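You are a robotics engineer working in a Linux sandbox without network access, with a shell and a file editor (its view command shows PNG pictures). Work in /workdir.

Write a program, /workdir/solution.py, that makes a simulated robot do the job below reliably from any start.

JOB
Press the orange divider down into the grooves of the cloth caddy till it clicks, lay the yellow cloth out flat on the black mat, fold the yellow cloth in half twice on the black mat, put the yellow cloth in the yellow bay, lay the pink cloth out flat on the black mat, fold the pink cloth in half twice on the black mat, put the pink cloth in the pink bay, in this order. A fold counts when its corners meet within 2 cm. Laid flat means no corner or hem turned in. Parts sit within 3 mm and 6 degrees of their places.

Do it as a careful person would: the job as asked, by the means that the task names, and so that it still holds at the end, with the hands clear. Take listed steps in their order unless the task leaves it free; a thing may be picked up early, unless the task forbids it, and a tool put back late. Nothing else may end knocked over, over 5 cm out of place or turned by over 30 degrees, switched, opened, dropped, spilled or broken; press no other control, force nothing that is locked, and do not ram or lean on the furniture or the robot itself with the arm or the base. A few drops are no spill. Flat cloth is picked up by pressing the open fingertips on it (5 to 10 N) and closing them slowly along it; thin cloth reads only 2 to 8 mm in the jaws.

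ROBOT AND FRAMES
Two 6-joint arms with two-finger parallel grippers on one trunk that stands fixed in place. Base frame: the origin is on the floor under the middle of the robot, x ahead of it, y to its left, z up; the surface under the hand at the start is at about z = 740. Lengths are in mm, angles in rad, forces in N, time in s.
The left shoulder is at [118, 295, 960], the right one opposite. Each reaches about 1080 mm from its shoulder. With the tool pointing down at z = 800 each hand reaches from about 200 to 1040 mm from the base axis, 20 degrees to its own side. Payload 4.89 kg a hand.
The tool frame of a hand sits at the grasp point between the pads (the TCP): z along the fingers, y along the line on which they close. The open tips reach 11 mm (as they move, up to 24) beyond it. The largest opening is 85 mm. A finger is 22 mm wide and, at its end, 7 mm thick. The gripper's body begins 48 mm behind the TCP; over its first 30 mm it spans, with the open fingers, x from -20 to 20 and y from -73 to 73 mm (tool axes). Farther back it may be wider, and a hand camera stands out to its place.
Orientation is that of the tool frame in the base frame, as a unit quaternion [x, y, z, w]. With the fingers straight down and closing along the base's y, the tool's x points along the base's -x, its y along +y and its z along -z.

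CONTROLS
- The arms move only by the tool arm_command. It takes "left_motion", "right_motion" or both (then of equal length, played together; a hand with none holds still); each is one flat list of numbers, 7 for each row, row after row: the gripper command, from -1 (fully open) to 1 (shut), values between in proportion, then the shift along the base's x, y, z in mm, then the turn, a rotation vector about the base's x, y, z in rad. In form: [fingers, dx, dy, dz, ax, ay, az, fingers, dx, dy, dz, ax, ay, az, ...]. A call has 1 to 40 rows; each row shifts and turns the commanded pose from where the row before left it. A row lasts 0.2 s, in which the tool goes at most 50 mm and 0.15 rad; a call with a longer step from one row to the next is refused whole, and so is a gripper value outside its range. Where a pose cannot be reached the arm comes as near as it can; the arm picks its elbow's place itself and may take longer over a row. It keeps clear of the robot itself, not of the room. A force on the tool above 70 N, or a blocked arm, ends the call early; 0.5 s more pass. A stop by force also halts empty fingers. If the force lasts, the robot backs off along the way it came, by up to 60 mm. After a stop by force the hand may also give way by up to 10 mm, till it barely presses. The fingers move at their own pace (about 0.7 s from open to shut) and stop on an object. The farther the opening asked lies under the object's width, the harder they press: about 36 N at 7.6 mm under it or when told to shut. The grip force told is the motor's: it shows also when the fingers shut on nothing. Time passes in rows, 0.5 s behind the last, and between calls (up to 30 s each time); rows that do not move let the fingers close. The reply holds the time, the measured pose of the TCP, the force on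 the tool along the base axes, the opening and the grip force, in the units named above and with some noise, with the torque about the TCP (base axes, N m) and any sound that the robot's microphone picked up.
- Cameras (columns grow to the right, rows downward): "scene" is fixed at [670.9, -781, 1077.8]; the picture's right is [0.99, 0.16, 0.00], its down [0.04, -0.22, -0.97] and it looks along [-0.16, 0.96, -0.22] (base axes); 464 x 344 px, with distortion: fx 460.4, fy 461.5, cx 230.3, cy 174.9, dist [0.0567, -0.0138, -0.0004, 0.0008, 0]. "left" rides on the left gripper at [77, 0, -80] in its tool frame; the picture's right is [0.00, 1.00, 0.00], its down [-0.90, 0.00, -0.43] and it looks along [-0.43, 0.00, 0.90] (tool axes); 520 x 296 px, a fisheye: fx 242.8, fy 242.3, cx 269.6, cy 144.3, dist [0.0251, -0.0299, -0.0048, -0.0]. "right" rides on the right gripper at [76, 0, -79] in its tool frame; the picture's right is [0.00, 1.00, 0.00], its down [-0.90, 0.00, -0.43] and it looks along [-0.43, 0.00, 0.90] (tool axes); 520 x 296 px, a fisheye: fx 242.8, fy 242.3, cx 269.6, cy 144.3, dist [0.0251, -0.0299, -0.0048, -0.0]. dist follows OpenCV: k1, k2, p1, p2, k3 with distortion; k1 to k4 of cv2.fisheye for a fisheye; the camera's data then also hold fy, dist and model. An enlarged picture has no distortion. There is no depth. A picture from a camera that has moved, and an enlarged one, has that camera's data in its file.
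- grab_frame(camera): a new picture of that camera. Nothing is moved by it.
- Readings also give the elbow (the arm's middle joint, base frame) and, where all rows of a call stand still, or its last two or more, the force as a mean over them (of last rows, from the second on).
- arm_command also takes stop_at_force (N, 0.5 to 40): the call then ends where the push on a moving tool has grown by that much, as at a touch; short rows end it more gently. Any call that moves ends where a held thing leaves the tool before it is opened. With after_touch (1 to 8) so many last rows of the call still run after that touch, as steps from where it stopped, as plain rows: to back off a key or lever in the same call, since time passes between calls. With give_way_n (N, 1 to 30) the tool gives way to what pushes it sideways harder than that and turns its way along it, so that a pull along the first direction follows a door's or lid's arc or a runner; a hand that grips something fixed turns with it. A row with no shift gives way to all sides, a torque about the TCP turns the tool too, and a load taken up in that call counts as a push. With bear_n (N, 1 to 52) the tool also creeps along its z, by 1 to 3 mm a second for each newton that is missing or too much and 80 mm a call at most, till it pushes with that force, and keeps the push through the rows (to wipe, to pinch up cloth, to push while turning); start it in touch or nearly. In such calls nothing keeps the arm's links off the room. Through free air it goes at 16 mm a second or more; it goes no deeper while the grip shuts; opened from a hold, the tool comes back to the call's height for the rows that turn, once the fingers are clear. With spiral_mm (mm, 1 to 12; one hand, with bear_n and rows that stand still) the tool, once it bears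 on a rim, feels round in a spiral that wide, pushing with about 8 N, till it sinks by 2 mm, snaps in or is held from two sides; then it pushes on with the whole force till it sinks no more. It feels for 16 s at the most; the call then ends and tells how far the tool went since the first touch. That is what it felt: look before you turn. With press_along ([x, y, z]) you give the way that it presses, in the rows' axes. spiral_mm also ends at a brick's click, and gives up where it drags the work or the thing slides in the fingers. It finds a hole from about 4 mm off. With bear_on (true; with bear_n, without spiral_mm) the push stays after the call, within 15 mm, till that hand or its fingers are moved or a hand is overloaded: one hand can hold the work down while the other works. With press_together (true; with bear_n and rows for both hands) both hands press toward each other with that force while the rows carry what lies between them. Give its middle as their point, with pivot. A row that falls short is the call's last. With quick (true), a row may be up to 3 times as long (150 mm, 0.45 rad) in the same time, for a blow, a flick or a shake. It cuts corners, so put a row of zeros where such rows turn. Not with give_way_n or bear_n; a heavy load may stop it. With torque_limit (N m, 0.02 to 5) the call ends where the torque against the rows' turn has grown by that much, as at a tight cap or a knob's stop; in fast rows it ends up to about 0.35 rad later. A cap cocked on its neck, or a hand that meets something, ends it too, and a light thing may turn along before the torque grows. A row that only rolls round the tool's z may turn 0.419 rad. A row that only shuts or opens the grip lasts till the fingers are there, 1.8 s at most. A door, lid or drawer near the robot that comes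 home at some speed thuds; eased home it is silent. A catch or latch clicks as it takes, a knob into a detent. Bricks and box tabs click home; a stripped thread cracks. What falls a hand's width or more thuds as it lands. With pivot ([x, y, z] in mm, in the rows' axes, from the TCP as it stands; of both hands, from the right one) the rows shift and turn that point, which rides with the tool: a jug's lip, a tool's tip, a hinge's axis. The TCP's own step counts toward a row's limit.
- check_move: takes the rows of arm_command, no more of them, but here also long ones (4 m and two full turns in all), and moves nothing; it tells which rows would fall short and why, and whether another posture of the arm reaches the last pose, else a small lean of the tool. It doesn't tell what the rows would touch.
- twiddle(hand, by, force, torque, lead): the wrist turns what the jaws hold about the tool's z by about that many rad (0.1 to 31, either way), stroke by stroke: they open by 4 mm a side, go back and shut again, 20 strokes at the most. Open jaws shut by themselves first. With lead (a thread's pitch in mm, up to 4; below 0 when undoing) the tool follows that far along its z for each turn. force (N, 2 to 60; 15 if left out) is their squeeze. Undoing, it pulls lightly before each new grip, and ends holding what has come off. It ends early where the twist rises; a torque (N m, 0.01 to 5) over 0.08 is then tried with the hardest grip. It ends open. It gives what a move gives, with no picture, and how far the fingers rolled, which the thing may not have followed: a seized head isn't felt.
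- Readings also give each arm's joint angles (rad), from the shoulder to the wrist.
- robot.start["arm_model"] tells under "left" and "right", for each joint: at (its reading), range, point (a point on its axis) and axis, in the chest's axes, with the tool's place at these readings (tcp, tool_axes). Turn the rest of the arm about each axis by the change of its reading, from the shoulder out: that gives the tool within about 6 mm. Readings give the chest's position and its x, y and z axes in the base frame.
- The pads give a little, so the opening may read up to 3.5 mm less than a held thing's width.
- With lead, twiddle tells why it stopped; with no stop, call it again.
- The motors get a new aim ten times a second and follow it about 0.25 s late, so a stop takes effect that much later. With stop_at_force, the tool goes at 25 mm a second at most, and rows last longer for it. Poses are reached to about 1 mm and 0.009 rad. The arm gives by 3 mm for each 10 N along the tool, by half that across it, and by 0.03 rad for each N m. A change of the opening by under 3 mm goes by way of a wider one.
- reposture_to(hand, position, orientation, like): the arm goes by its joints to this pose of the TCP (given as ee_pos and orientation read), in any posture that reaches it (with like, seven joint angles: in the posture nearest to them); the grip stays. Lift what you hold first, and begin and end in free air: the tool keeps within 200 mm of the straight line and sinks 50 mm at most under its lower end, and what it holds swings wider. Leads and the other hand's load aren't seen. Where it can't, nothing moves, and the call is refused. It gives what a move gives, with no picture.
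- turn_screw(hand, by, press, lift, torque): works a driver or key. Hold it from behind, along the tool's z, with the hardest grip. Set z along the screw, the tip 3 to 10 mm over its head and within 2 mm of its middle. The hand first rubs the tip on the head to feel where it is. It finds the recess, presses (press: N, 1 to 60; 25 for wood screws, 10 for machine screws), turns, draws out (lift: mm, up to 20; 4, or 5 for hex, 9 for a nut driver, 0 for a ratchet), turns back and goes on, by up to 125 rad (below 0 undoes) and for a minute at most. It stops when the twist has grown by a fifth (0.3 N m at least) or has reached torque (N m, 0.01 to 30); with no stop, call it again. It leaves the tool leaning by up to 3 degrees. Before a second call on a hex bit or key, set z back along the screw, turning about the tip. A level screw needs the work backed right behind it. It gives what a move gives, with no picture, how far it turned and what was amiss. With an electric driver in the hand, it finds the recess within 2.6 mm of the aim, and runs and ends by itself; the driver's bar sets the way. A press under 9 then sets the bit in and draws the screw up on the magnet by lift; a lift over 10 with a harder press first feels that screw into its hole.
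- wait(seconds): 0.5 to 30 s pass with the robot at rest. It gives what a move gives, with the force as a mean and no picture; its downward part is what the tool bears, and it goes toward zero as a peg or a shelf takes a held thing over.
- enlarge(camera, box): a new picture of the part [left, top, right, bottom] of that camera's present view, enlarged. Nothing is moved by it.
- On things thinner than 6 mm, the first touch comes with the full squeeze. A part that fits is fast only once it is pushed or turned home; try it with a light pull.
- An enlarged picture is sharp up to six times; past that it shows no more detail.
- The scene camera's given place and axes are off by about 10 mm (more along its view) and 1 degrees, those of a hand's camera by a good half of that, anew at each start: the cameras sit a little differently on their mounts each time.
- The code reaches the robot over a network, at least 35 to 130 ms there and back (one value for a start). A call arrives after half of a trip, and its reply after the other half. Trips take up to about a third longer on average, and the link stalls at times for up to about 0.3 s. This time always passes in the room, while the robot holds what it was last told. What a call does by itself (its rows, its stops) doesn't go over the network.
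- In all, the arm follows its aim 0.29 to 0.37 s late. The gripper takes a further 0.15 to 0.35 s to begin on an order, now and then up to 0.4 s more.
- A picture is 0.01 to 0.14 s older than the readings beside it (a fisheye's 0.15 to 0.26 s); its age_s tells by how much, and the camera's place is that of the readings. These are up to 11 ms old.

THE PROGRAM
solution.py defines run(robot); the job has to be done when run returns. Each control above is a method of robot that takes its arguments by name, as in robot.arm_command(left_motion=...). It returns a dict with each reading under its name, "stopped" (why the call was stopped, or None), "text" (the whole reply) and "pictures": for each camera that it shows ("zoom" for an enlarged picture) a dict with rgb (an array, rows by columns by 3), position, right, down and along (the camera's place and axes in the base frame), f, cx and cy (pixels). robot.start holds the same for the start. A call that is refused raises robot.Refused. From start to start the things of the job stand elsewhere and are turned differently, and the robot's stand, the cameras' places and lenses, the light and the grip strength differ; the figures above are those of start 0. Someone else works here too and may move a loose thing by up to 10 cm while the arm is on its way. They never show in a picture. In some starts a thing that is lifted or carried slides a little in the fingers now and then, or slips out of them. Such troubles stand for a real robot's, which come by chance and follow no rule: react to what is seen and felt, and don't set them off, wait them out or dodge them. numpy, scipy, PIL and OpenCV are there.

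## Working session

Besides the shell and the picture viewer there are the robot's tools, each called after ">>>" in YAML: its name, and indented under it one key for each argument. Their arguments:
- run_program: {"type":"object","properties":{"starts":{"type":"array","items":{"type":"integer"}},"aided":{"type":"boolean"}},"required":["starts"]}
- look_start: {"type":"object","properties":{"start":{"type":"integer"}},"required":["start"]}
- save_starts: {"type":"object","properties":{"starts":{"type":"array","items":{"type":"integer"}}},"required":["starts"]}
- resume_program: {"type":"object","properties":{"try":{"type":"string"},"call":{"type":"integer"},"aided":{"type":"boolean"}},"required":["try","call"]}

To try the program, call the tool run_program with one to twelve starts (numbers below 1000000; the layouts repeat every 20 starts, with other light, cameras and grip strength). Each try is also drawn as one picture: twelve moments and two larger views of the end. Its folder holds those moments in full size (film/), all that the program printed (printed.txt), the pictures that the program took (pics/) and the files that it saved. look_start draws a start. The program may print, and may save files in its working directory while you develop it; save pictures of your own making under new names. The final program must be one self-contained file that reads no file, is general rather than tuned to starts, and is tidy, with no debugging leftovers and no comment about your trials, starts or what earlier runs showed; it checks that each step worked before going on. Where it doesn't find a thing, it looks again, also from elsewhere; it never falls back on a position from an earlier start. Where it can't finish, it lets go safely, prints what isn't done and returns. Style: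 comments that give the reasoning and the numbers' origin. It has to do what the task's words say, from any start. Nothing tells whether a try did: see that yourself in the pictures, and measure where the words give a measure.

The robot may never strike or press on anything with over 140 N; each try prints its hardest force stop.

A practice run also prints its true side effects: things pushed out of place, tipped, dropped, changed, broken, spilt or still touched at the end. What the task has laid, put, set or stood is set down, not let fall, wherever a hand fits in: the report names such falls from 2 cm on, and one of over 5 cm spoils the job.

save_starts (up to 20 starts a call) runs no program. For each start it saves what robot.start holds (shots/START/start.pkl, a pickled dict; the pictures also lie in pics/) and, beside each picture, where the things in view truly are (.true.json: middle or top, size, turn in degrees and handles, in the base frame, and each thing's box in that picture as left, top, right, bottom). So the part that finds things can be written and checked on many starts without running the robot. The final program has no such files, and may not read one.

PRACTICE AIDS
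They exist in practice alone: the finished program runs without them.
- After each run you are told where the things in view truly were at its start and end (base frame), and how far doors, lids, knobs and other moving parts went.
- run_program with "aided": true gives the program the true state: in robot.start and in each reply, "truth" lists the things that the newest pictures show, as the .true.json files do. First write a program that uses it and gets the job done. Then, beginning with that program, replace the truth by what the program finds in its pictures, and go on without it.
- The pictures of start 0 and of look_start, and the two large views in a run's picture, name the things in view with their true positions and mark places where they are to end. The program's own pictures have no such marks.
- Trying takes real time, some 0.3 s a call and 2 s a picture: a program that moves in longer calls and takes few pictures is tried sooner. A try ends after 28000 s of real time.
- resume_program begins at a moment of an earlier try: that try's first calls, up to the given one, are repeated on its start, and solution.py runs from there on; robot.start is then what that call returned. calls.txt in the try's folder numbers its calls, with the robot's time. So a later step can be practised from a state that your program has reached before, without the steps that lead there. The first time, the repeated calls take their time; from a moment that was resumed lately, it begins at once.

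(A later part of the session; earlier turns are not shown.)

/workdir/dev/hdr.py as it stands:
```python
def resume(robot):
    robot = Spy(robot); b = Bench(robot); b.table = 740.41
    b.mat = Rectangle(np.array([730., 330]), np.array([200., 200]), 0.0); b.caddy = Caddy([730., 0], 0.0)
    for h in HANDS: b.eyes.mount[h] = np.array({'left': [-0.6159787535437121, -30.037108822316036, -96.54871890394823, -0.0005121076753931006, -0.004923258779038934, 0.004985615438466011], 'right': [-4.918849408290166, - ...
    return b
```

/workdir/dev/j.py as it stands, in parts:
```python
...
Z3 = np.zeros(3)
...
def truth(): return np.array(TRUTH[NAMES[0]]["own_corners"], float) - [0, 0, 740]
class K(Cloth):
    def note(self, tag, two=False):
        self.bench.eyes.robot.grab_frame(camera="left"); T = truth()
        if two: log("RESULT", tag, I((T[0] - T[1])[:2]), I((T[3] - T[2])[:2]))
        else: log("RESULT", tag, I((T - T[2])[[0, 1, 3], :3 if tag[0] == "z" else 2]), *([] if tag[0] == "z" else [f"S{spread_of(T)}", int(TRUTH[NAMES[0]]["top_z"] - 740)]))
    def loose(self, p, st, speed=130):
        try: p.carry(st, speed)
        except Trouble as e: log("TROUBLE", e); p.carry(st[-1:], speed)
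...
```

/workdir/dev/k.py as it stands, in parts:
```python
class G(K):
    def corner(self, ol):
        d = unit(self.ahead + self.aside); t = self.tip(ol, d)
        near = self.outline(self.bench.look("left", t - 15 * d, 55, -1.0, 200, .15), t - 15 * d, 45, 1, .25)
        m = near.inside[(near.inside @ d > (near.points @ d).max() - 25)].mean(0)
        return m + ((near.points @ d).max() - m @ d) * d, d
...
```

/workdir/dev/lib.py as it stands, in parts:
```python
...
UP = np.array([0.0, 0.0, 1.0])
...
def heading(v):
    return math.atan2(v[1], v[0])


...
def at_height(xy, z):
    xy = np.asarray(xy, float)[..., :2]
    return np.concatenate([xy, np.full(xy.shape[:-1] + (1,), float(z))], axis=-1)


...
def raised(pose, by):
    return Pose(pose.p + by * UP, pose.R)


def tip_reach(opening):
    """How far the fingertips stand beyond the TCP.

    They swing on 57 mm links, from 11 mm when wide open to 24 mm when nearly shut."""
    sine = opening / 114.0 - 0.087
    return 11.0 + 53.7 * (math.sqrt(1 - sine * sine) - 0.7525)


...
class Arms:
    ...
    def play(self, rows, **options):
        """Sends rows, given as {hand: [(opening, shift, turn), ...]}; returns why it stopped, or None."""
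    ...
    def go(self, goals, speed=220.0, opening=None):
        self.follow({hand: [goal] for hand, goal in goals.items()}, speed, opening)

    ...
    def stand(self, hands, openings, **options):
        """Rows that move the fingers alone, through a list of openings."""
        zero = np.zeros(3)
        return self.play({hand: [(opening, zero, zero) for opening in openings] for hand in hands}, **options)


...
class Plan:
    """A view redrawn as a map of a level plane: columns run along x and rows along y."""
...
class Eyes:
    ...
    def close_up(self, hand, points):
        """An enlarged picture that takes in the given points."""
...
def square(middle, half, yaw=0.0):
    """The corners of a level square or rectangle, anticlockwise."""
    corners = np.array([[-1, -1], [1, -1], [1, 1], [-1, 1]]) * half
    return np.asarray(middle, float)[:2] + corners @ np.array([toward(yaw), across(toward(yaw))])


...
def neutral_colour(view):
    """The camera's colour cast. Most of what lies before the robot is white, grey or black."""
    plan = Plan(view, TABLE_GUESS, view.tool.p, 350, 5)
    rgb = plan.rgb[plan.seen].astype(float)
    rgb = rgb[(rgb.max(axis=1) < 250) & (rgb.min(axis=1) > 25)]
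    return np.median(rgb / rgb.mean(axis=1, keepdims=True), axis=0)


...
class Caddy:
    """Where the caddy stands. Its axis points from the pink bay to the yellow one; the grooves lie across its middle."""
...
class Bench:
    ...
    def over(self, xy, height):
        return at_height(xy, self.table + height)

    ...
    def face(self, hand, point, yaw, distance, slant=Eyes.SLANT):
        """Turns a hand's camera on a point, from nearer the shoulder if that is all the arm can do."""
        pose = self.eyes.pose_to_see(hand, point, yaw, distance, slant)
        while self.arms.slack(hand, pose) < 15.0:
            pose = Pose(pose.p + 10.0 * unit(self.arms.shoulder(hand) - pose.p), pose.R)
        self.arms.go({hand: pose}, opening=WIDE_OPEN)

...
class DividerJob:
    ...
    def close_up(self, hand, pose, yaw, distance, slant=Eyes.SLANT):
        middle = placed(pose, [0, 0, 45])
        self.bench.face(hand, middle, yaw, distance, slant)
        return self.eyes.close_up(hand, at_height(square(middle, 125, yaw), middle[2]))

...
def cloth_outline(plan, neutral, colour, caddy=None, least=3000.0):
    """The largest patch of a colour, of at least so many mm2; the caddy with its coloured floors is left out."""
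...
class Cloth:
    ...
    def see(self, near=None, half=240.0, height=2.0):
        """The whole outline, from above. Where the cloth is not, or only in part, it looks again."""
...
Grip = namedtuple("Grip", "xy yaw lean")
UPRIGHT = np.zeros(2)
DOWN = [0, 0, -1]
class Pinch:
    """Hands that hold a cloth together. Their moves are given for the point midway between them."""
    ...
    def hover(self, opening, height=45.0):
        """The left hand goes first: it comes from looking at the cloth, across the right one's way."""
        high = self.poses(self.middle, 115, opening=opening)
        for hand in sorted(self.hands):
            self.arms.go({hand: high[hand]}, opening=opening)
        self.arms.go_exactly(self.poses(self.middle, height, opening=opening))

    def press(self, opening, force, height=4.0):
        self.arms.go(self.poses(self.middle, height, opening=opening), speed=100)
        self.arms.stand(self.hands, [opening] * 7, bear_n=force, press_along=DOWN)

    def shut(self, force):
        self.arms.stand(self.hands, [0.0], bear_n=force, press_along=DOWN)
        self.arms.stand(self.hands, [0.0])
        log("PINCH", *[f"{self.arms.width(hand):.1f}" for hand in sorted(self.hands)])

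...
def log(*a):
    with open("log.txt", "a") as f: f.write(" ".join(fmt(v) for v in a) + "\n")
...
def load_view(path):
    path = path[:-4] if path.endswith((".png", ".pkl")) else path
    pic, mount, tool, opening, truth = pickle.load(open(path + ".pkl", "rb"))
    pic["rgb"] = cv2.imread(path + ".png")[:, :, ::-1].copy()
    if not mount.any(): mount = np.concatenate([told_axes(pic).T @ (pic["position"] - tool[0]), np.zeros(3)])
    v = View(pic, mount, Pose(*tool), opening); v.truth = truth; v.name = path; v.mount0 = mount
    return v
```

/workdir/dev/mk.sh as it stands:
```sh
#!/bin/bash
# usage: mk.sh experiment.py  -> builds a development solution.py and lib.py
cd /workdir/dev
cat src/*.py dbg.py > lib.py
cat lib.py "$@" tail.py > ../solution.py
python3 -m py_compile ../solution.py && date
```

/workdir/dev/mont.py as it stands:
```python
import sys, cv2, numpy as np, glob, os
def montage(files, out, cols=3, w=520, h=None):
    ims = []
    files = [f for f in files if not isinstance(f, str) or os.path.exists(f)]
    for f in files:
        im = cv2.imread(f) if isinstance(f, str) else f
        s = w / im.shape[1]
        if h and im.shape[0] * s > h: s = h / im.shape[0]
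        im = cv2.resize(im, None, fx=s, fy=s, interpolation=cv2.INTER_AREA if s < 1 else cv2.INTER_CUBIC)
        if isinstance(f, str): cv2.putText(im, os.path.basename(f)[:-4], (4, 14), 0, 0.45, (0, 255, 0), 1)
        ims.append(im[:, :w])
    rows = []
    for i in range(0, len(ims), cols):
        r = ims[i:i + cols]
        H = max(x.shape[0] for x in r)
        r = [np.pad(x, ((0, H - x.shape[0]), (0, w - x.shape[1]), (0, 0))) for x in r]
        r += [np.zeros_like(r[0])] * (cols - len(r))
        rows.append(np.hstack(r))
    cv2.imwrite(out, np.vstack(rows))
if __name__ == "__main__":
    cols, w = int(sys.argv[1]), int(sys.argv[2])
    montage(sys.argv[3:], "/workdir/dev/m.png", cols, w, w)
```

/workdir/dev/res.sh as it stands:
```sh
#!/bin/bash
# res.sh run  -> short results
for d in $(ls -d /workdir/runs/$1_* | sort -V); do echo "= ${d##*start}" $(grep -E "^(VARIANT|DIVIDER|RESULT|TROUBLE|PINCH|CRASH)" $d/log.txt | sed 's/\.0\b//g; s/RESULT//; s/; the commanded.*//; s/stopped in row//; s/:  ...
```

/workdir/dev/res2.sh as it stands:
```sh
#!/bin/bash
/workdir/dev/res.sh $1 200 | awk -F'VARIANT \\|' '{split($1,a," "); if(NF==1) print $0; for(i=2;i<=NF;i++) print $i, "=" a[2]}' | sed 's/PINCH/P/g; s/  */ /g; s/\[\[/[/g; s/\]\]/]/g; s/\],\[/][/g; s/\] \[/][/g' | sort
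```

```bash
cd /workdir/dev; cat hdr.py | cut -c1-250; cat e22.py | head -30; cat rs.py
```

```text
def resume(robot):
    robot = Spy(robot); b = Bench(robot); b.table = 740.41
    b.mat = Rectangle(np.array([730., 330]), np.array([200., 200]), 0.0); b.caddy = Caddy([730., 0], 0.0)
    for h in HANDS: b.eyes.mount[h] = np.array({'left': [-0.6159787535437121, -30.037108822316036, -96.54871890394823, -0.0005121076753931006, -0.004923258779038934, 0.004985615438466011], 'right': [-4.918849408290166, -31.702758867215188, -111.59572
    return b
def run(robot):
    b = resume(robot); f = G(b, "yellow"); a = b.arms
    ol = f.see(np.array([656., 256]), 130, 4)
    for off, yaw in [((45, 0), 0), ((15, 0), 0), ((20, 20), .785), ((0, 40), -Q)]:
        log("VARIANT |", off, yaw)
        m = ol.middle + off
        p = Pinch(b, {"left": Grip(m, yaw, UPRIGHT)})
        p.hover(85); b.face("right", b.over(ol.middle, 30), 1.5, 330, 1.1)
        def peek(): b.eyes.close_up("right", b.over(square(ol.middle, 90), 50))
        p.press(85, 8, 6); p.shut(8); f.note("z"); peek()
        f.loose(p, [(m, 90)], 80); f.note("z"); peek()
        f.loose(p, [(m, 10)], 50)
        a.stand(["left"], [85.0]); p.withdraw(85, 30, 30); f.note("op"); peek()
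        f.pat(m, yaw + Q, 8)
        ol = f.see(ol.middle, 130, 4); f.note("pr")
import sys,re,glob,pickle,numpy as np
# rs.py run_folder pattern occurrence -> header for resume
d='/workdir/runs/'+sys.argv[1]; L=open(d+'/log.txt').read().split('\n')
i=[i for i,l in enumerate(L) if re.match(sys.argv[2],l)][int(sys.argv[3])]
n=[int(m.group(1)) for l in L[:i] for m in [re.match(r'    #(\d+)',l)] if m][-1]
M={h:pickle.load(open(sorted(glob.glob(d+f'/v/*_{h[0]}.pkl'))[-1],'rb'))[1].tolist() for h in ('left','right')}
import cv2
from lib import load_view, neutral_colour
N={h:neutral_colour(load_view(sorted(glob.glob(d+f'/v/*_{h[0]}.pkl'))[0])).tolist() for h in ('left','right')}
t=[float(l.split()[1]) for l in L if l.startswith('table')][0]
open('/workdir/dev/hdr.py','w').write(f'''
def resume(robot):
    robot = Spy(robot); b = Bench(robot); b.table = {t}
    b.mat = Rectangle(np.array([730., 330]), np.array([200., 200]), 0.0); b.caddy = Caddy([730., 0], 0.0)
    for h in HANDS: b.eyes.mount[h] = np.array({M}[h]); b.neutral[h] = np.array({N}[h])
    return b
''')
print('call',n)
```

```bash
cd /workdir/dev; cat > l.py <<'EOF'
class M(G):
    def flap(self, ol, a0, w, pitch, force, watch=False):
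        b, a = self.bench, self.arms
        t, d = self.corner(ol); t0 = np.array([731., 331.])
        p = Pinch(b, {"left": Grip(t - (a0 + w / 2) * d, heading(d) - Q, UPRIGHT)}); m = p.middle
        p.hover(w)
        if watch: b.face("right", b.over(t0 - 90 * d, 50), 2.0, 330, 1.15)
        def peek():
            if watch: b.eyes.close_up("right", b.over(square(t0 - 90 * d, 95), 50))
        p.press(w, 7, 5); p.shut(7); self.note("z"); peek()
        L = 212 - a0 - w; k = t0 - 212 * d; ln = lambda f: {"left": f * pitch * d}
        self.loose(p, [(m - .15 * L * d, .5 * L), (m - .5 * L * d, .9 * L), (m - .8 * L * d, L + 50), (k + 10 * d, L + 50), (k + 10 * d, L + 5)]); self.note("z"); peek()
        self.loose(p, [(k + .5 * L * d, .7 * L, ln(.5)), (k + (L + 5) * d, 28, ln(1))], 80); peek()
        self.loose(p, [(k + (L - 15) * d, 6, ln(1)), (k + (L - 15) * d, 5)], 50); peek(); self.note("z")
        a.stand(["left"], [0.0] * 5, bear_n=force, press_along=DOWN)
        n = 8; step = at_height((15 + w / 2) * d / n, 0)
        ws = np.linspace(10, w, n); prev = [0.0, *ws[:-1]]
        a.play({"left": [(x, step + (tip_reach(x) - tip_reach(y)) * UP, Z3) for x, y in zip(ws, prev)] + [(w, Z3, Z3)] * 2}, bear_n=force, press_along=DOWN); peek()
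        a.go({"left": raised(a.aim["left"], 90)})
        ol = self.see(t0 - 106 * d, 130, 4); self.note("pr")
        return ol
EOF
cat > e23.py <<'EOF'
def run(robot):
    b = resume(robot); f = M(b, "yellow")
    ol = f.see(np.array([656., 256]), 130, 4); f.note("f2")
    for n, v in enumerate([(22, 66, .4, 4), (22, 66, .4, 4), (22, 85, .4, 4), (18, 55, .4, 4)]):
        log("VARIANT |", n, v)
        ol = f.flap(ol, *v, watch=n in (0, 3))
EOF
./mk.sh hdr.py j.py k.py l.py e23.py
```

```text
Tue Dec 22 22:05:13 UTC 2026
```

>>> resume_program:
  try: "025_start144"
  call: 191
  aided: true

```text
start 144: the program ran to its end; ended at 492 s after 150 calls; force stops 0; side effects: none; picture: runs/032_start144/film.png
truly, at the start (base frame, mm): handled divider middle [726.0, -195.0, 788.0], turned -13.0 degrees; yellow cloth middle [630.0, 671.0, 755.0], its own corners [[554.0, 775.0, 747.0], [554.0, 568.0, 744.0], [705.0, 582.0, 741.0], [712.0, 776.0, 741.0]], 36% lying open; black mat top [730.0, 330.0, 740.0], turned 90.0 degrees; yellow bay top [828.0, 0.0, 744.0], turned 90.0 degrees; pink cloth middle [831.0, 671.0, 754.0], its own corners [[723.0, 769.0, 743.0], [744.0, 578.0, 741.0], [887.0, 573.0, 741.0], [900.0, 764.0, 741.0]], 37% lying open; pink bay top [632.0, 0.0, 744.0], turned 90.0 degrees; cloth caddy middle [730.0, 0.0, 760.0], turned -90.0 degrees
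truly, at the end (base frame, mm): handled divider middle [732.0, 1.0, 789.0], turned 90.0 degrees; yellow cloth middle [657.0, 314.0, 752.0], its own corners [[617.0, 378.0, 742.0], [651.0, 321.0, 741.0], [684.0, 334.0, 741.0], [679.0, 378.0, 758.0]], 23% lying open; black mat top [730.0, 330.0, 740.0], turned 90.0 degrees; yellow bay top [830.0, 1.0, 744.0], turned 90.0 degrees; pink cloth middle [832.0, 666.0, 754.0], its own corners [[723.0, 773.0, 743.0], [764.0, 544.0, 741.0], [890.0, 573.0, 741.0], [900.0, 764.0, 741.0]], 40% lying open; pink bay top [634.0, 1.0, 744.0], turned 90.0 degrees; silicone spacer middle [380.0, -305.0, 749.0], turned -90.0 degrees; silicone spacer middle [392.0, -355.0, 749.0], turned -90.0 degrees; carriage plate middle [540.0, -370.0, 762.0], turned -90.0 degrees; silicone spacer middle [380.0, -405.0, 749.0], turned -90.0 degrees; cloth caddy middle [732.0, 1.0, 760.0], turned -90.0 degrees; silicone spacer middle [392.0, -455.0, 749.0], turned -90.0 degrees; divider stand middle [726.0, -194.0, 751.0], turned -13.0 degrees; belt clamp middle [380.0, -530.0, 749.0], turned -96.0 degrees
```

```bash
cd /workdir/dev; ./res2.sh 032; ls ../runs/032*/v/*.png | wc -l; python3 mont.py 7 250 $(ls ../runs/032*/v/*.png | tail -n +3)
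```

```text
 0 (22,66,0.4,4) P 3.8 z [-11,3,-2][0,-2,-2][-7,-6,1] z [23,98,-109][-1,-1,-13][-1,-6,7] z [-24,60,-3][8,6,-2][-2,-8,2] pr [-57,29][-3,0][-1,0] S63 30 =144
 1 (22,66,0.4,4) P 7.8 z [-21,36,10][-1,1,-2][0,1,2] z [-19,40,37][-2,2,-3][9,6,6] z [-49,24,23][-1,4,-1][4,1,2] pr [-71,22][-3,0][7,5] S79 35 =144
 2 (22,85,0.4,4) P 7.6 z [-40,53,12][-3,1,-1][9,8,0] z [-30,55,7][-2,2,-9][10,9,-5] z [-39,52,5][2,8,-2][11,10,-2] pr [-51,49][-3,-1][17,18] S74 36 =144
 3 (18,55,0.4,4) P 7.1 z [-34,52,5][-1,-2,0][21,7,0] z [-16,59,-8][-10,4,7][32,29,1] z [-43,49,0][-20,0,2][13,22,23] pr [-67,44][-33,-13][-5,44] S80 33 =144
21
```

View /workdir/dev/m.png

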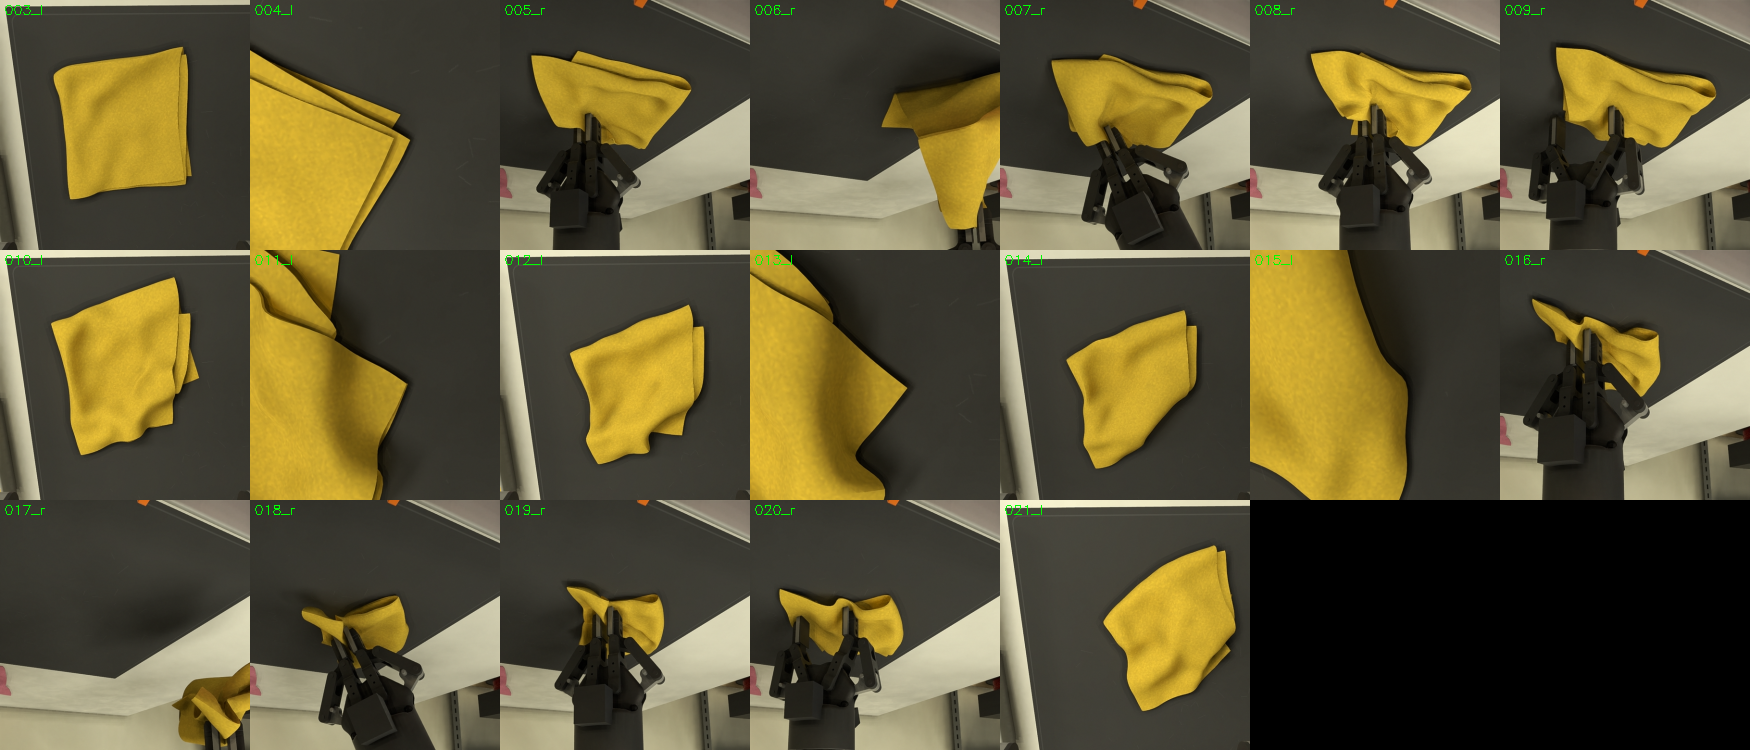

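```bash
cd /workdir/dev; cat > t14.py <<'EOF'
from lib import *
import glob, re, sys
def views(runs, pat, off=0):
    for run in runs:
        for d in sorted(glob.glob(f'/workdir/runs/{run}_*')):
            L = open(d + '/log.txt').read().split('\n')
            fs = sorted(glob.glob(d + '/v/*_l.pkl'))
            neutral = neutral_colour(load_view(fs[0]))
            for i, l in enumerate(L):
                if re.match(pat, l):
                    n = sum('view v/' in x for x in L[:i]) + off
                    col = [x.split()[1] for x in L[:i] if x.startswith('      TRUE')][-1]
                    f = glob.glob(f'{d}/v/{n:03d}_*.pkl')
                    if f: yield d[-3:], col, load_view(f[0]), neutral
if __name__ == "__main__":
  for s, col, v, neutral in views(['028', '025'], 'RESULT f2'):
    T = np.array(v.truth[col + ' cloth']['own_corners'], float); c = v.truth[col + ' cloth']['centre']
    ol = cloth_outline(Plan(v, 743, c, 140, .5), neutral, col, Caddy([730, 0], 0))
    P = ol.points; ex, ey = np.eye(2)
    near = P[P[:, 0] > P[:, 0].max() - 30]; A, B = near[:, 1].min(), near[:, 1].max()
    near = P[P[:, 1] > B - 30]; A2, B2 = near[:, 0].min(), near[:, 0].max()
    print(s, col[0], 'Wy %.0f range %.0f min-A %.0f B-max %.0f | Wx %.0f range %.0f min-A %.0f B-max %.0f | z' % (B - A, np.ptp(T[:, 1]), T[:, 1].min() - A, B - T[:, 1].max(), B2 - A2, np.ptp(T[:, 0]), T[:, 0].min() - A2, B2 - T[:, 0].max()), (T[:, 2] - 740).astype(int))
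EOF
python3 t14.py
```

```text
148 y Wy 154 range 10 min-A 146 B-max -2 | Wx 154 range 5 min-A 148 B-max 2 | z [1 2 4 5]
148 p Wy 158 range 15 min-A 152 B-max -8 | Wx 156 range 9 min-A 143 B-max 4 | z [1 3 4 6]
161 y Wy 165 range 15 min-A 150 B-max 0 | Wx 160 range 11 min-A 147 B-max 2 | z [1 1 2 7]
161 p Wy 162 range 10 min-A 152 B-max -0 | Wx 160 range 11 min-A 147 B-max 2 | z [1 2 3 6]
162 y Wy 167 range 17 min-A 150 B-max 0 | Wx 158 range 10 min-A 147 B-max 0 | z [1 2 3 6]
162 p Wy 160 range 13 min-A 148 B-max -0 | Wx 158 range 10 min-A 146 B-max 2 | z [1 3 4 6]
163 y Wy 176 range 28 min-A 148 B-max -0 | Wx 157 range 10 min-A 146 B-max 1 | z [1 1 2 6]
163 p Wy 156 range 15 min-A 140 B-max 1 | Wx 158 range 11 min-A 146 B-max 2 | z [1 2 3 7]
164 y Wy 154 range 9 min-A 146 B-max -0 | Wx 160 range 12 min-A 146 B-max 2 | z [1 1 3 6]
164 p Wy 153 range 13 min-A 140 B-max 0 | Wx 159 range 10 min-A 146 B-max 3 | z [1 1 2 6]
165 y Wy 98 range 13 min-A 138 B-max -54 | Wx 168 range 22 min-A 128 B-max 18 | z [1 3 2 6]
165 p Wy 158 range 14 min-A 144 B-max 1 | Wx 148 range 4 min-A 143 B-max 1 | z [1 1 3 7]
169 y Wy 152 range 10 min-A 144 B-max -2 | Wx 154 range 19 min-A 136 B-max 0 | z [1 2 1 3]
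169 p Wy 166 range 16 min-A 150 B-max 0 | Wx 154 range 8 min-A 144 B-max 1 | z [1 2 4 6]
170 y Wy 152 range 32 min-A 120 B-max 0 | Wx 156 range 14 min-A 138 B-max 4 | z [1 1 1 3]
170 p Wy 165 range 20 min-A 148 B-max -3 | Wx 156 range 14 min-A 141 B-max 2 | z [1 2 3 6]
171 y Wy 166 range 132 min-A 51 B-max -18 | Wx 148 range 68 min-A 95 B-max -16 | z [1 2 2 7]
140 y Wy 139 range 21 min-A 130 B-max -12 | Wx 162 range 22 min-A 136 B-max 4 | z [1 1 1 5]
140 p Wy 182 range 38 min-A 144 B-max -0 | Wx 150 range 12 min-A 138 B-max -0 | z [1 3 4 6]
141 y Wy 176 range 27 min-A 148 B-max 0 | Wx 156 range 8 min-A 146 B-max 2 | z [1 5 4 6]
141 p Wy 156 range 10 min-A 151 B-max -4 | Wx 158 range 9 min-A 145 B-max 4 | z [1 3 3 7]
142 y Wy 172 range 25 min-A 148 B-max -0 | Wx 154 range 9 min-A 144 B-max 2 | z [1 2 3 6]
142 p Wy 180 range 33 min-A 147 B-max -0 | Wx 154 range 10 min-A 143 B-max 2 | z [1 1 2 5]
143 y Wy 154 range 12 min-A 148 B-max -6 | Wx 157 range 11 min-A 142 B-max 4 | z [1 2 3 6]
143 p Wy 154 range 11 min-A 148 B-max -6 | Wx 160 range 10 min-A 146 B-max 4 | z [1 2 4 6]
144 y Wy 153 range 10 min-A 149 B-max -6 | Wx 158 range 10 min-A 146 B-max 3 | z [1 1 2 7]
144 p Wy 154 range 11 min-A 151 B-max -8 | Wx 159 range 11 min-A 144 B-max 4 | z [1 2 4 6]
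145 y Wy 169 range 20 min-A 150 B-max -0 | Wx 158 range 13 min-A 145 B-max 0 | z [1 2 3 5]
146 y Wy 163 range 19 min-A 146 B-max -2 | Wx 154 range 13 min-A 140 B-max 1 | z [1 1 1 9]
146 p Wy 160 range 11 min-A 150 B-max -2 | Wx 150 range 7 min-A 140 B-max 2 | z [1 2 4 6]
149 y Wy 154 range 10 min-A 144 B-max 0 | Wx 156 range 7 min-A 146 B-max 4 | z [1 2 4 6]
149 p Wy 159 range 11 min-A 149 B-max -1 | Wx 155 range 6 min-A 146 B-max 2 | z [1 3 4 6]
150 y Wy 166 range 16 min-A 150 B-max -0 | Wx 155 range 7 min-A 144 B-max 4 | z [1 1 3 6]
150 p Wy 167 range 18 min-A 149 B-max 0 | Wx 155 range 11 min-A 143 B-max 1 | z [1 2 4 6]
151 y Wy 154 range 13 min-A 144 B-max -2 | Wx 155 range 8 min-A 144 B-max 2 | z [1 2 4 6]
151 p Wy 164 range 24 min-A 146 B-max -7 | Wx 159 range 16 min-A 141 B-max 2 | z [1 1 2 6]
```

```bash
cd /workdir/dev; grep -l "over2" *.py; grep -h "def over2" -A16 f.py g.py z.py | cut -c1-200 | head -22; grep -h "def edge_pinch(self" -A14 f.py | cut -c1-200; for r in 016 017 018 019 020; do echo $r $(ls -d ../runs/${r}_* | wc -l) $(grep -h VARIANT ../runs/${r}_*/log.txt | head -3 | cut -c1-70); done
```

```text
e18.py
h.py
016 12 VARIANT | A VARIANT | D VARIANT | ridge 7 0.15 40 0
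017 4 VARIANT | 45 14 0 VARIANT | 45 14 0.40 VARIANT | 105 14 0
018 2
019 12 VARIANT | y V2 R0 VARIANT | p V0 R1 VARIANT | y V2 R0
020 12 VARIANT | y A5 B3 C2 VARIANT | p A5 B1 C0 VARIANT | y A3 B3 C1
```

```bash
cd /workdir/dev; grep -h "def over2" -A17 h.py | cut -c1-200; grep -h "def sweep" -A14 h.py | cut -c1-200; cat e18.py | cut -c1-220; ./res2.sh 019 | sed 's/flat [0-9]* //' | cut -c1-230
```

```text
    def over2(self, pts, t0, t1, depth, w, steps, fixed):
        f = self; a = self.arms
        C = f.quad(pts); ex = unit(C[2] + C[3] - C[0] - C[1]); ey = across(ex)
        def end(p, s):
            sel = np.abs((pts - p) @ ey) < 6
            return p + s * (s * (pts[sel] - p) @ ex).max() * ex
        E = {"left": end(C[3] - 15 * ey, 1), "right": end(C[2] + 14 * ey, 1)}
        T = {"left": end(C[0] - 17 * ey, -1) + 2 * ex, "right": end(C[1] + 14 * ey, -1)}
        gl = f.edge_pinch("left", E["left"], -ex, heading(ex) - Q, t0, t1, depth, w, steps, fixed)
        f.b.eyes.close_up("left", at_height(square(gl.xy, 40), 745))
        cr = E["right"] - (depth - w / 2) * ex
        for l in np.arange(0, .7, .03):
            if a.slack("right", tip_pose(at_height(cr, 770), tool_axes(Q, l * ey), w)) > 11: break
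        g = {"right": Grip(cr, heading(ex) + Q, l * ey)}
        a.go(f.poses(g, 120, w), opening=w)
        f.come(g, w, 4); f.press(["right"], w); f.shut(["right"])
        g["left"] = gl
        radius = 150 - depth

VE = [(.06, .3, 48, 54, 7, 0), (.08, .35, 33, 40, 5, 1), (.06, .3, 48, 54, 7, 1)]
VR = [(.7, .7), (.7, 0), (.7, -.3)]
VC = [(25, 40, .08, 4, 4), (25, 44, 0, 3, 1)]
def run(robot):
    b, x, k = begin(robot)
    for n, colour in enumerate(("yellow", "pink")):
        A, C = (k // 3) % 2, (k + n) % 2
        log("VARIANT |", "RE"[k // 6] + str(k % 3), colour[0], f"A{A} C{C}")
        x.flatten(colour)
        f = H(b, colour)
        pts = f.fold1(.15, [6, 4.2][A])
        if k < 6: f.ridge2(pts, VR[k % 3])
        else: f.over2(pts, *VE[k % 3])
        pts = f.points((635, 245), 130, 350, height=4); f.note("f2")
        if k < 6: f.tobay(pts, [828, 632][n] - 55, *VC[C], 77)
        elif n == 0:
            L = ["left"]; g = {"left": Grip(np.array([pts[:, 0].max() - 12, 245]), -Q, np.zeros(2))}
            f.come(g, 50, 5); f.press(L, 50); f.shut(L)
            f.carry(g, [(640, 245, 120), (430, 400, 120), (380, 450, 20)]); f.release(L, 60, 150)
 p V0 R1 P 2.7 2.3 f1 [-3,8][-1,4] P 2.9 3.2 z [31,27,30,37] f2 [-14,16][-5,6][0,0][-2,4] 21 P 3.5 3.8 z [62,67,65,92] bay [-31,17][-3,11][0,0][-21,17] 35 =29
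 p V0 R1 P 2.8 2.7 f1 [-1,11][-1,3] P 4 4.7 z [33,28,28,37] f2 [-14,18][-6,5][0,0][-3,5] 22 P 4.9 3.8 z [64,63,63,73] bay [-13,19][-3,9][0,0][0,3] 23 =21
 p V0 R1 P 2.9 3.2 f1 [-3,8][-2,4] P 3.6 3.9 z [33,30,31,36] f2 [-14,20][-4,5][0,0][-4,4] 24 P 5.3 4.1 z [62,63,62,70] bay [-9,18][-4,8][0,0][-3,5] 20 =20
 p V0 R1 P 3.5 3.2 f1 [-4,8][0,4] P 4.8 3.9 z [28,26,27,35] f2 [-10,17][-3,8][0,0][-4,7] 19 P 11.6 4.5 z [65,35,38,80] bay [-63,88][-43,16][0,0][-55,91] 108 =30
 p V1 R0 P 3.4 2.9 f1 [-3,9][-1,4] P 2.1 P 3.8 3.2 z [37,30,30,40] f2 [-24,25][-6,5][0,0][-6,5] 34 P 4 3 z [59,61,58,67] bay [-14,20][-6,10][0,0][-4,8] 24 =27
 p V2 R0 P 2.3 3.1 f1 [-3,13][-3,7] P 4.8 4.2 z [34,35,24,45] f2 [-21,29][-19,19][0,0][-18,16] 35 P 2.8 2.2 z [61,68,65,102] bay [-8,17][-8,6][0,0][-32,16] 35 =24
 p V2 R1 P 3 2.7 f1 [-2,9][0,3] P 4.2 4.4 z [31,30,29,42] f2 [-13,17][-4,5][0,0][-5,6] 21 P 4 3.8 z [64,67,66,92] bay [-6,14][-5,8][0,0][-24,15] 28 =28
 p V2 R2 P 2.4 2.3 f1 [-3,11][-1,5] P 3.1 4.5 z [35,28,32,50] f2 [-16,10][-7,-3][0,0][-7,8] 18 P 4.4 3 z [75,77,78,96] bay [-6,15][-4,7][0,0][-15,15] 21 =26
 p V2 R2 P 2.7 2.8 f1 [-2,10][-1,2] P 4.6 5.3 z [28,22,23,33] f2 [-15,19][-4,7][0,0][-4,5] 24 P 9.9 3.9 z [62,65,63,96] bay [-4,10][-6,5][0,0][-27,11] 29 =25
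 p V3 R0 P 2.7 2.5 f1 [-2,12][-2,3] P 3.2 P 4.3 2.9 z [51,46,43,64] f2 [-21,12][-6,-2][0,0][-17,19] 25 P 2.5 6.6 z [64,72,73,115] bay [-3,-7][0,-17][0,0][-51,42] 77 =23
 p V3 R1 P 3.4 3.2 f1 [-2,10][-1,3] P 3.4 P 4.1 4.9 z [52,44,44,67] f2 [-19,14][-3,-1][0,0][-20,8] 23 P 0.8 4 z [53,53,63,114] bay [-60,88][-38,-20][0,0][-82,57] 110 =31
 p V3 R2 P 2.8 2.7 f1 [-4,9][-2,3] P 2.4 P 3.8 3.6 z [58,34,30,52] f2 [-39,30][-11,6][0,0][-20,10] 49 P 3.9 3.6 z [52,64,66,95] bay [-29,-12][-13,2][0,0][-25,13] 31 =22
 y V0 R0 P 2.9 2.6 f1 [-9,9][-4,4] P 4.4 3.1 z [33,1,1,31] f2 [-63,120][-44,-29][0,0][-53,93] 150 P 2 3.6 z [61,27,37,66] bay [-30,74][-66,-69][0,0][-23,44] 147 =28
 y V0 R1 P 2.4 2.8 f1 [-10,9][-5,8] P 2.8 4.1 z [33,5,11,40] f2 [-47,91][3,14][0,0][-42,71] 102 P 2.2 5.4 z [79,30,41,83] bay [-50,117][-14,27][0,0][-45,99] 127 =26
 y V0 R1 P 4 4.1 f1 [-10,8][-5,7] P 2.1 4.9 z [31,1,1,35] f2 [-68,136][-67,-3][0,0][-54,108] 152 P 2.1 3.9 z [79,20,23,77] bay [-46,82][-73,-22][0,0][-41,85] 111 =25
 y V0 R2 P 2.2 2.7 f1 [-9,10][-5,6] P 2.7 5.3 z [29,1,1,30] f2 [-51,91][-24,8][0,0][-42,76] 104 P 2.3 2.8 z [62,37,26,67] bay [-36,77][-35,9][0,0][-27,62] 85 =24
 y V1 R0 P 4 3.4 f1 [-10,7][-6,7] P 1.8 P 3.4 5.1 z [36,32,34,46] f2 [-22,-2][-3,3][0,0][-6,9] 22 P 3.9 2.7 z [75,64,70,86] bay [-8,43][-16,28][0,0][1,6] 43 =31
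 y V1 R1 P 2.9 2.8 f1 [-9,6][-7,4] P 1.8 P 3.6 4.2 z [40,25,29,33] f2 [-25,23][-4,2][0,0][-1,0] 33 P 5.4 3.2 z [79,73,82,101] bay [-22,18][-4,1][0,0][-7,1] 28 =22
 y V1 R2 P 2.8 3.1 f1 [-9,10][-6,5] P 2.4 P 3.9 3.6 z [34,30,31,38] f2 [-17,23][-2,1][0,0][-3,5] 28 P 4.3 3.2 z [65,62,69,104] bay [-17,22][-1,-1][0,0][-24,5] 28 =23
 y V2 R0 P 2.1 3 f1 [-10,6][-7,5] P 2.3 3.4 z [32,1,5,34] f2 [-70,106][2,17][0,0][-48,71] 127 P 2.1 1.9 z [62,1,17,63] bay [-26,169][-52,33][0,0][-24,142] 170 =29
 y V2 R0 P 2.6 2.7 f1 [-10,10][-6,6] P 2.8 3 z [32,1,3,38] f2 [-40,75][22,-21][0,0][-29,52] 114 P 2 3.5 z [61,31,52,68] bay [-12,103][-49,-6][0,0][-5,64] 115 =21
 y V2 R0 P 2.9 3.5 f1 [-11,7][-7,6] P 2.3 5 z [32,1,1,33] f2 [-49,96][-37,-10][0,0][-41,71] 107 P 2.1 0 z [75,1,1,80] bay [134,-77][-18,20][0,0][134,-108] 198 =30
 y V2 R0 P 3.3 4.6 f1 [-9,10][-4,7] P 2.5 2.5 z [36,1,1,47] f2 [-68,108][-45,-46][0,0][-61,88] 155 P 1.9 5.8 z [57,47,39,68] bay [-28,95][-43,-36][0,0][-28,80] 131 =20
 y V3 R2 P 2.2 3 f1 [-8,9][-4,3] P 2.2 P 5.1 2.3 z [49,26,32,56] f2 [-30,24][-9,-6][0,0][-18,9] 38 P 4.5 10.2 z [80,69,70,94] bay [-22,24][0,-8][0,0][-21,11] 38 =27
```

```bash
cd /workdir/dev; for r in 021 022 023; do if grep -qh "VARIANT | E" ../runs/${r}_*/log.txt; then echo $r; ./res2.sh $r | grep "^ E" | sed 's/flat [0-9]* //' | cut -c1-200; fi; done; grep -h "def over2" -A34 h.py | tail -17 | cut -c1-200; cat e15.py | cut -c1-200; grep -h "def bay\|def tobay\|def sweep" -A16 g.py | cut -c1-200 | head -40
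```

```text
023
 E0 p A0 C1 P 2.8 2 f1 [-1,8][-1,2] P 4.6 P 0 z [90,95] f2 [-14,1][-19,-15][-10,5] S24 38 =86
 E0 p A1 C0 P 3.5 4.1 f1 [-1,7][-1,0] P 7.4 P 0.1 TROUBLE 3 (right hand) lost z [1,103] f2 [-264,-19][-269,-33][-237,-40] S271 35 =89
 E0 y A0 C0 P 2.6 2.8 f1 [-7,7][-4,3] P 3.5 P 4.1 z [93,103] f2 [7,-1][4,-22][-12,2] S28 21 P 7.2 =86
 E0 y A1 C1 P 4.8 4.1 f1 [-7,7][-5,4] P 8 P 2.9 z [93,104] f2 [5,-1][7,-15][-10,5] S26 21 P 5.3 =89
 E1 p A0 C0 P 2.9 3 f1 [-3,9][-1,3] P 2.3 P 1.5 z [1,102] f2 [-156,97][-150,88][-143,110] S183 37 =87
 E1 p A1 C1 P 2.2 2.4 f1 [-2,7][-2,1] P 5.7 P 0 TROUBLE 3 (right hand) lost z [102,108] f2 [-16,-20][-14,-27][-13,1] S30 35 =90
 E1 y A0 C1 P 2.8 2 f1 [-8,6][-6,3] P 3 P 3.2 z [106,135] f2 [0,-17][9,-23][-10,1] S30 22 P 3.4 =87
 E1 y A1 C0 P 3.2 2.8 f1 [-7,7][-3,2] P 6.3 P 0.2 TROUBLE 4 (right hand) lost z [104,110] f2 [-21,-23][-15,-32][-14,2] S35 38 P 3.8 =90
 E2 p A0 C1 P 4.7 2.7 f1 [-2,6][-1,1] P 6 P 2.1 z [95,105] f2 [-70,-4][-68,-11][-12,-5] S70 31 =88
 E2 p A1 C0 P 2.3 2.3 f1 [-4,5][-4,3] P 5.8 P 1.6 z [81,106] f2 [-62,-1][-57,-6][-29,-2] S62 39 =91
 E2 y A0 C0 P 3.4 2.6 f1 [-8,6][-6,4] P 3.5 P 1.8 z [93,121] f2 [-30,10][-23,3][-23,1] S31 35 P 5.4 =88
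 E2 y A1 C1 P 3.6 2.5 f1 [-8,3][-6,-2] P 3 P 4.1 z [95,124] f2 [-18,-29][-8,-30][-16,-2] S34 32 P 1.5 =91
        def pose(h, t):
            s = .5 * (1 - math.cos(math.pi * t)) / 2 + .5 * t
            lean = g[h].lean * (1 - t) + ex * (.7 * t - (t1 * (1 - t) if h == "left" else 0))
            return f.b.reach(h, g[h].xy + s * (T[h] + depth * ex - g[h].xy), .82 * radius * math.sin(math.pi * t) + 3 + 9 * t, g[h].yaw, lean)
        def run(ts):
            try: a.follow({h: [pose(h, t) for t in ts] for h in HANDS}, 110)
            except Trouble as e: log("TROUBLE", e); a.go({h: pose(h, ts[-1]) for h in HANDS}, 110)
        run(np.arange(1, 8) / 14); f.b.eyes.wide("left"); log("RESULT z", I(f.truth()[2:, 2]))
        run(np.arange(8, 15) / 14); f.b.eyes.wide("left")
        f.retreat(30, 45)
    def tobay(self, pts, X, depth, w, tilt, force, steps, yl):
        f = self
        x0 = pts[:, 0].min(); band = pts[pts[:, 0] < x0 + 40]
        ys = {"left": band[:, 1].max() - 15, "right": band[:, 1].min() + 15}
        gap = max(0, 121 - ys["left"] + ys["right"]); ys["left"] += gap / 2; ys["right"] -= gap / 2
        E = {h: np.array([pts[np.abs(pts[:, 1] - y) < 8, 0].min(), y]) for h, y in ys.items()}
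        g = f.sweep(E, np.array([1., 0]), depth, w, tilt, force, steps, side=.1)

VA = [("back", .6, 30), ("back", .85, 24), ("wipe", 8, 36), ("wipe", 6, 36), ("wipe", 4.5, 36), ("drag", 9, 36)]
VB = [("back", .7, 26), ("wipe", 12, 36), ("wipe", 9, 36), ("backh", .5, 26)]
VC = [(22, 36, .15, 4, 4), (32, 46, .12, 4, 5), (17, 26, .15, 4, 1)]
def run(robot):
    k = start_index(robot); robot = Spy(robot)
    b = Bench(robot); a = b.arms
    b.survey_mat()
    x = Y.__new__(Y); x.arms, x.eyes, x.table, x.robot, x.park = a, b.eyes, 740.0, robot, a.aim["right"]
    for n, colour in enumerate(("yellow", "pink")):
        A, B, R = k % 6, (k // 6 + 2 * n + k) % 4, (k // 2 + n) % 3
        log("VARIANT |", colour[0], f"A{A} B{B} C{R}")
        x.flatten(colour)
        f = G(b, colour)
        pts = f.fold1(*VA[A])
        C = f.quad(pts); ex = unit(C[2] + C[3] - C[0] - C[1]); ey = across(ex)
        o, c = (C[0] + C[3]) / 2, (C[1] + C[2]) / 2
        c = c + ((pts - c) @ ey)[np.abs((pts - c) @ ex) < 25].min() * ey
        o = o + ((pts - o) @ ey)[np.abs((pts - o) @ ex) < 25].max() * ey
        o, hx = f.hem(o, ex, ey); hy = across(hx)
        lean = .5
        g = {"left": Grip(o + (.5 - 11 * math.cos(lean)) * hy, heading(hx) - Q, -lean * hy), "right": Grip(c + 13 * ey, heading(ex) + Q, .1 * ey)}
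        f.come(g, 40, 4); f.press(HANDS, 40)
        f.shut(HANDS)
        m = (g["left"].xy + g["right"].xy) / 2
        f.carry(g, [(*m, 30)])
        b.eyes.wide("left")
        f.carry(g, [(*m, 80), (730, m[1], 165), (830, m[1], 165)])
        b.eyes.wide("left"); log("RESULT z", I(f.truth()[:, 2]))
        f.finish(g, np.array([-1., 0]), np.array([615, m[1]]), *VB[B], h=10)
        pts = f.points((680, 235), 120, 330, height=4)
        T = f.truth()[:, :2]; log("RESULT f2", I((T - T[2])[[0, 1, 3]]), spread(T), f.top())
        ys = {"left": o[1] - 14, "right": c[1] + 14}
        E = {h: np.array([pts[np.abs(pts[:, 1] - y) < 8, 0].min(), y]) for h, y in ys.items()}
        g = f.sweep(E, np.array([1., 0]), *VC[R], side=.1)
        m = (g["left"].xy + g["right"].xy) / 2
        y = m[1] - (pts[:, 1].max() + pts[:, 1].min()) / 2
        f.carry(g, [(m[0] + 45, m[1], 80), (m[0] + 100, m[1], 200)])
        b.eyes.wide("left"); log("RESULT z", I(f.truth()[:, 2]))
        X = [828, 632][n] - 60
        f.carry(g, [(X + 110, y, 205), (X + 135, y, 150)])
        f.carry(g, [(X + 105, y, 110), (X + 35, y, 44), (X, y, 16)], 70)
        f.release(HANDS, 24)
        b.park("right"); b.look("left", (X + 60, 0), 120, -.5, 330)
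        T = f.truth()[:, :2]; log("RESULT bay", I((T - T[2])[[0, 1, 3]]), spread(T), f.top())
    def sweep(self, edges, u, depth, w, tilt, force, steps, side=.0):
        """edges: {hand: point on the fold edge}; u inward"""
        a = self.arms
        sgn = {"left": -1, "right": 1}
        g = {k: Grip(e + (depth - w / 2) * u, sgn[k] * Q, tilt * u + np.array([0, side * sgn[k]])) for k, e in edges.items()}
        self.come(g, w, 5); self.press(HANDS, w, force)
        if steps == 1: self.shut(HANDS, force); return g
        rows = []
        for o in np.linspace(w, 0, steps + 1)[1:]:
            prev = rows[-1][0] if rows else w
            rows += [(prev, at_height(u * (w - 6) / 2 / steps, 0), Z3), (o, Z3, Z3)]
        a.play({k: rows for k in HANDS}, bear_n=force, press_along=[0, 0, -1])
        self.shut(HANDS, 0)
        return {k: v._replace(xy=v.xy + u * (w - 6) / 2) for k, v in g.items()}
```

```bash
cd /workdir/dev; grep -l '"V{' e1*.py; grep -l 'f"V{' e1*.py; sed -n 1,45p e14.py | cut -c1-200; cat e19.py e20.py | cut -c1-200
```

```text
e14.py
e19.py
e14.py
e19.py

def run(robot):
    k = start_index(robot); robot = Spy(robot)
    b = Bench(robot); a = b.arms
    b.survey_mat()
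    x = Y.__new__(Y); x.arms, x.eyes, x.table, x.robot, x.park = a, b.eyes, 740.0, robot, a.aim["right"]
    for n, colour in enumerate(("yellow", "pink")):
        V = (k + 2 * n) % 4; R = (k // 4 + n) % 3
        log("VARIANT |", colour[0], f"V{V} R{R}")
        x.flatten(colour)
        f = F(b, colour)
        pts = f.fold1()
        C = f.quad(pts); ex = unit(C[2] + C[3] - C[0] - C[1]); ey = across(ex)
        o, c = (C[0] + C[3]) / 2, (C[1] + C[2]) / 2
        c = c + ((pts - c) @ ey)[np.abs((pts - c) @ ex) < 25].min() * ey
        o = o + ((pts - o) @ ey)[np.abs((pts - o) @ ex) < 25].max() * ey
        log("strip", I(np.linalg.norm(C - np.roll(C, -1, 0), axis=1)), np.linalg.norm(o - c))
        L = ["left"]
        if V == 1:
            f.come({"left": Grip(o - 48 * ey, heading(ex), np.zeros(2))}, 36, 5); f.press(L, 36, 4); f.shut(L, 4); f.release(L, 14, 50)
        if V == 3:
            G = {"left": Grip(o - 22 * ey, heading(ex) - Q, np.zeros(2))}
            f.come(G, 38, 5); f.press(L, 38, 4); f.shut(L, 4)
            f.carry(G, [(*(o - 22 * ey), 10), (*(o - 34 * ey), 10)], 60); f.release(L, 16, 50)
        o, hx = f.hem(o, ex, ey); hy = across(hx)
        lean = [.6, .45, .45, .45][V]; out = [1, 0, 0, 0][V]
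        G = {"left": Grip(o + (out - 11 * math.cos(lean)) * hy, heading(hx) - Q, -lean * hy), "right": Grip(c + 13 * ey, heading(ex) + Q, .1 * ey)}
        f.come(G, 40, 4); f.press(HANDS, 40)
        if V == 2: a.play({"left": [(40, at_height(-3.5 * hy, 0), Z3)] * 4 + [(40, Z3, Z3)] * 2, "right": [(40, Z3, Z3)] * 6}, bear_n=7, press_along=[0, 0, -1])
        b.eyes.close_up("left", at_height(square(o, 32), 740))
        f.shut(HANDS)
        m = (G["left"].xy + G["right"].xy) / 2
        f.carry(G, [(*m, 30)])
        b.eyes.wide("left")
        f.carry(G, [(*m, 80), (730, m[1], 165), (830, m[1], 165)])
        b.eyes.wide("left"); log("RESULT z", I(f.truth()[:, 2]))
        f.carry(G, [(760, m[1], 110), (660, m[1], 28), (615, m[1], 10)], 100)
        f.release(HANDS, 24)
        pts = f.points((680, 235), 120, 330, height=4)
        T = f.truth()[:, :2]; log("RESULT f2", I(T - T[2]), spread(T))
        shift = np.array([615, m[1]]) - m
        dx, force, h = [(0, 0, 8), (-6, 3, 8), (-3, 0, 5)][R]
        G2 = {"left": Grip(o + shift + [dx, -14], -Q, np.array([0, -.2])), "right": Grip(c + shift + [dx, 14], Q, np.array([0, .2]))}
        f.come(G2, 44, h)
        if force: f.press(HANDS, 44, force)

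V = [(13, 0, 7), (28, 7, 0), (28, 14, 0), (42, 12, 0)]
def run(robot):
    b, k = begin(robot)
    for n, colour in enumerate(("yellow", "pink")):
        first = int(k // 4 == 1)
        log("VARIANT |", f"V{k % 4}", colour[0], f"F{first}")
        f = J(b, colour)
        f.c.spread(first)
        pts = f.fold1(.15, 5, 186)
        f.ridge2(pts, *V[k % 4], (.7, -.1))
        o = f.c.see((635, 245), 130, 4); f.note("f2")
        f.stack(o.points[np.argmax(o.points.sum(1))] - 12)
        f.tobay(o.points, 25, 44, 3)

V = [(32, .5, 0, 0), (42, .5, 0, 20), (42, .4, 4, 40), (55, .5, 0, 0)]
def run(robot):
    b, k = begin(robot)
    for n, colour in enumerate(("yellow", "pink")):
        modes = ["xx", "dx", "dd"][k % 3]; NAMES[:] = [colour + " cloth"]
        log("VARIANT |", modes, f"V{k // 3}", colour[0], f"F{k % 2}")
        f = K(b, colour)
        ol = f.fold1(f.spread(k % 2))
        for t in range(3):
            ok, ol = f.ridge2(ol, *V[(k // 3 + t) % 4])
            if ok: break
        else: return
        ol = f.relay(ol, modes)
        f.tobay(ol, modes)
```

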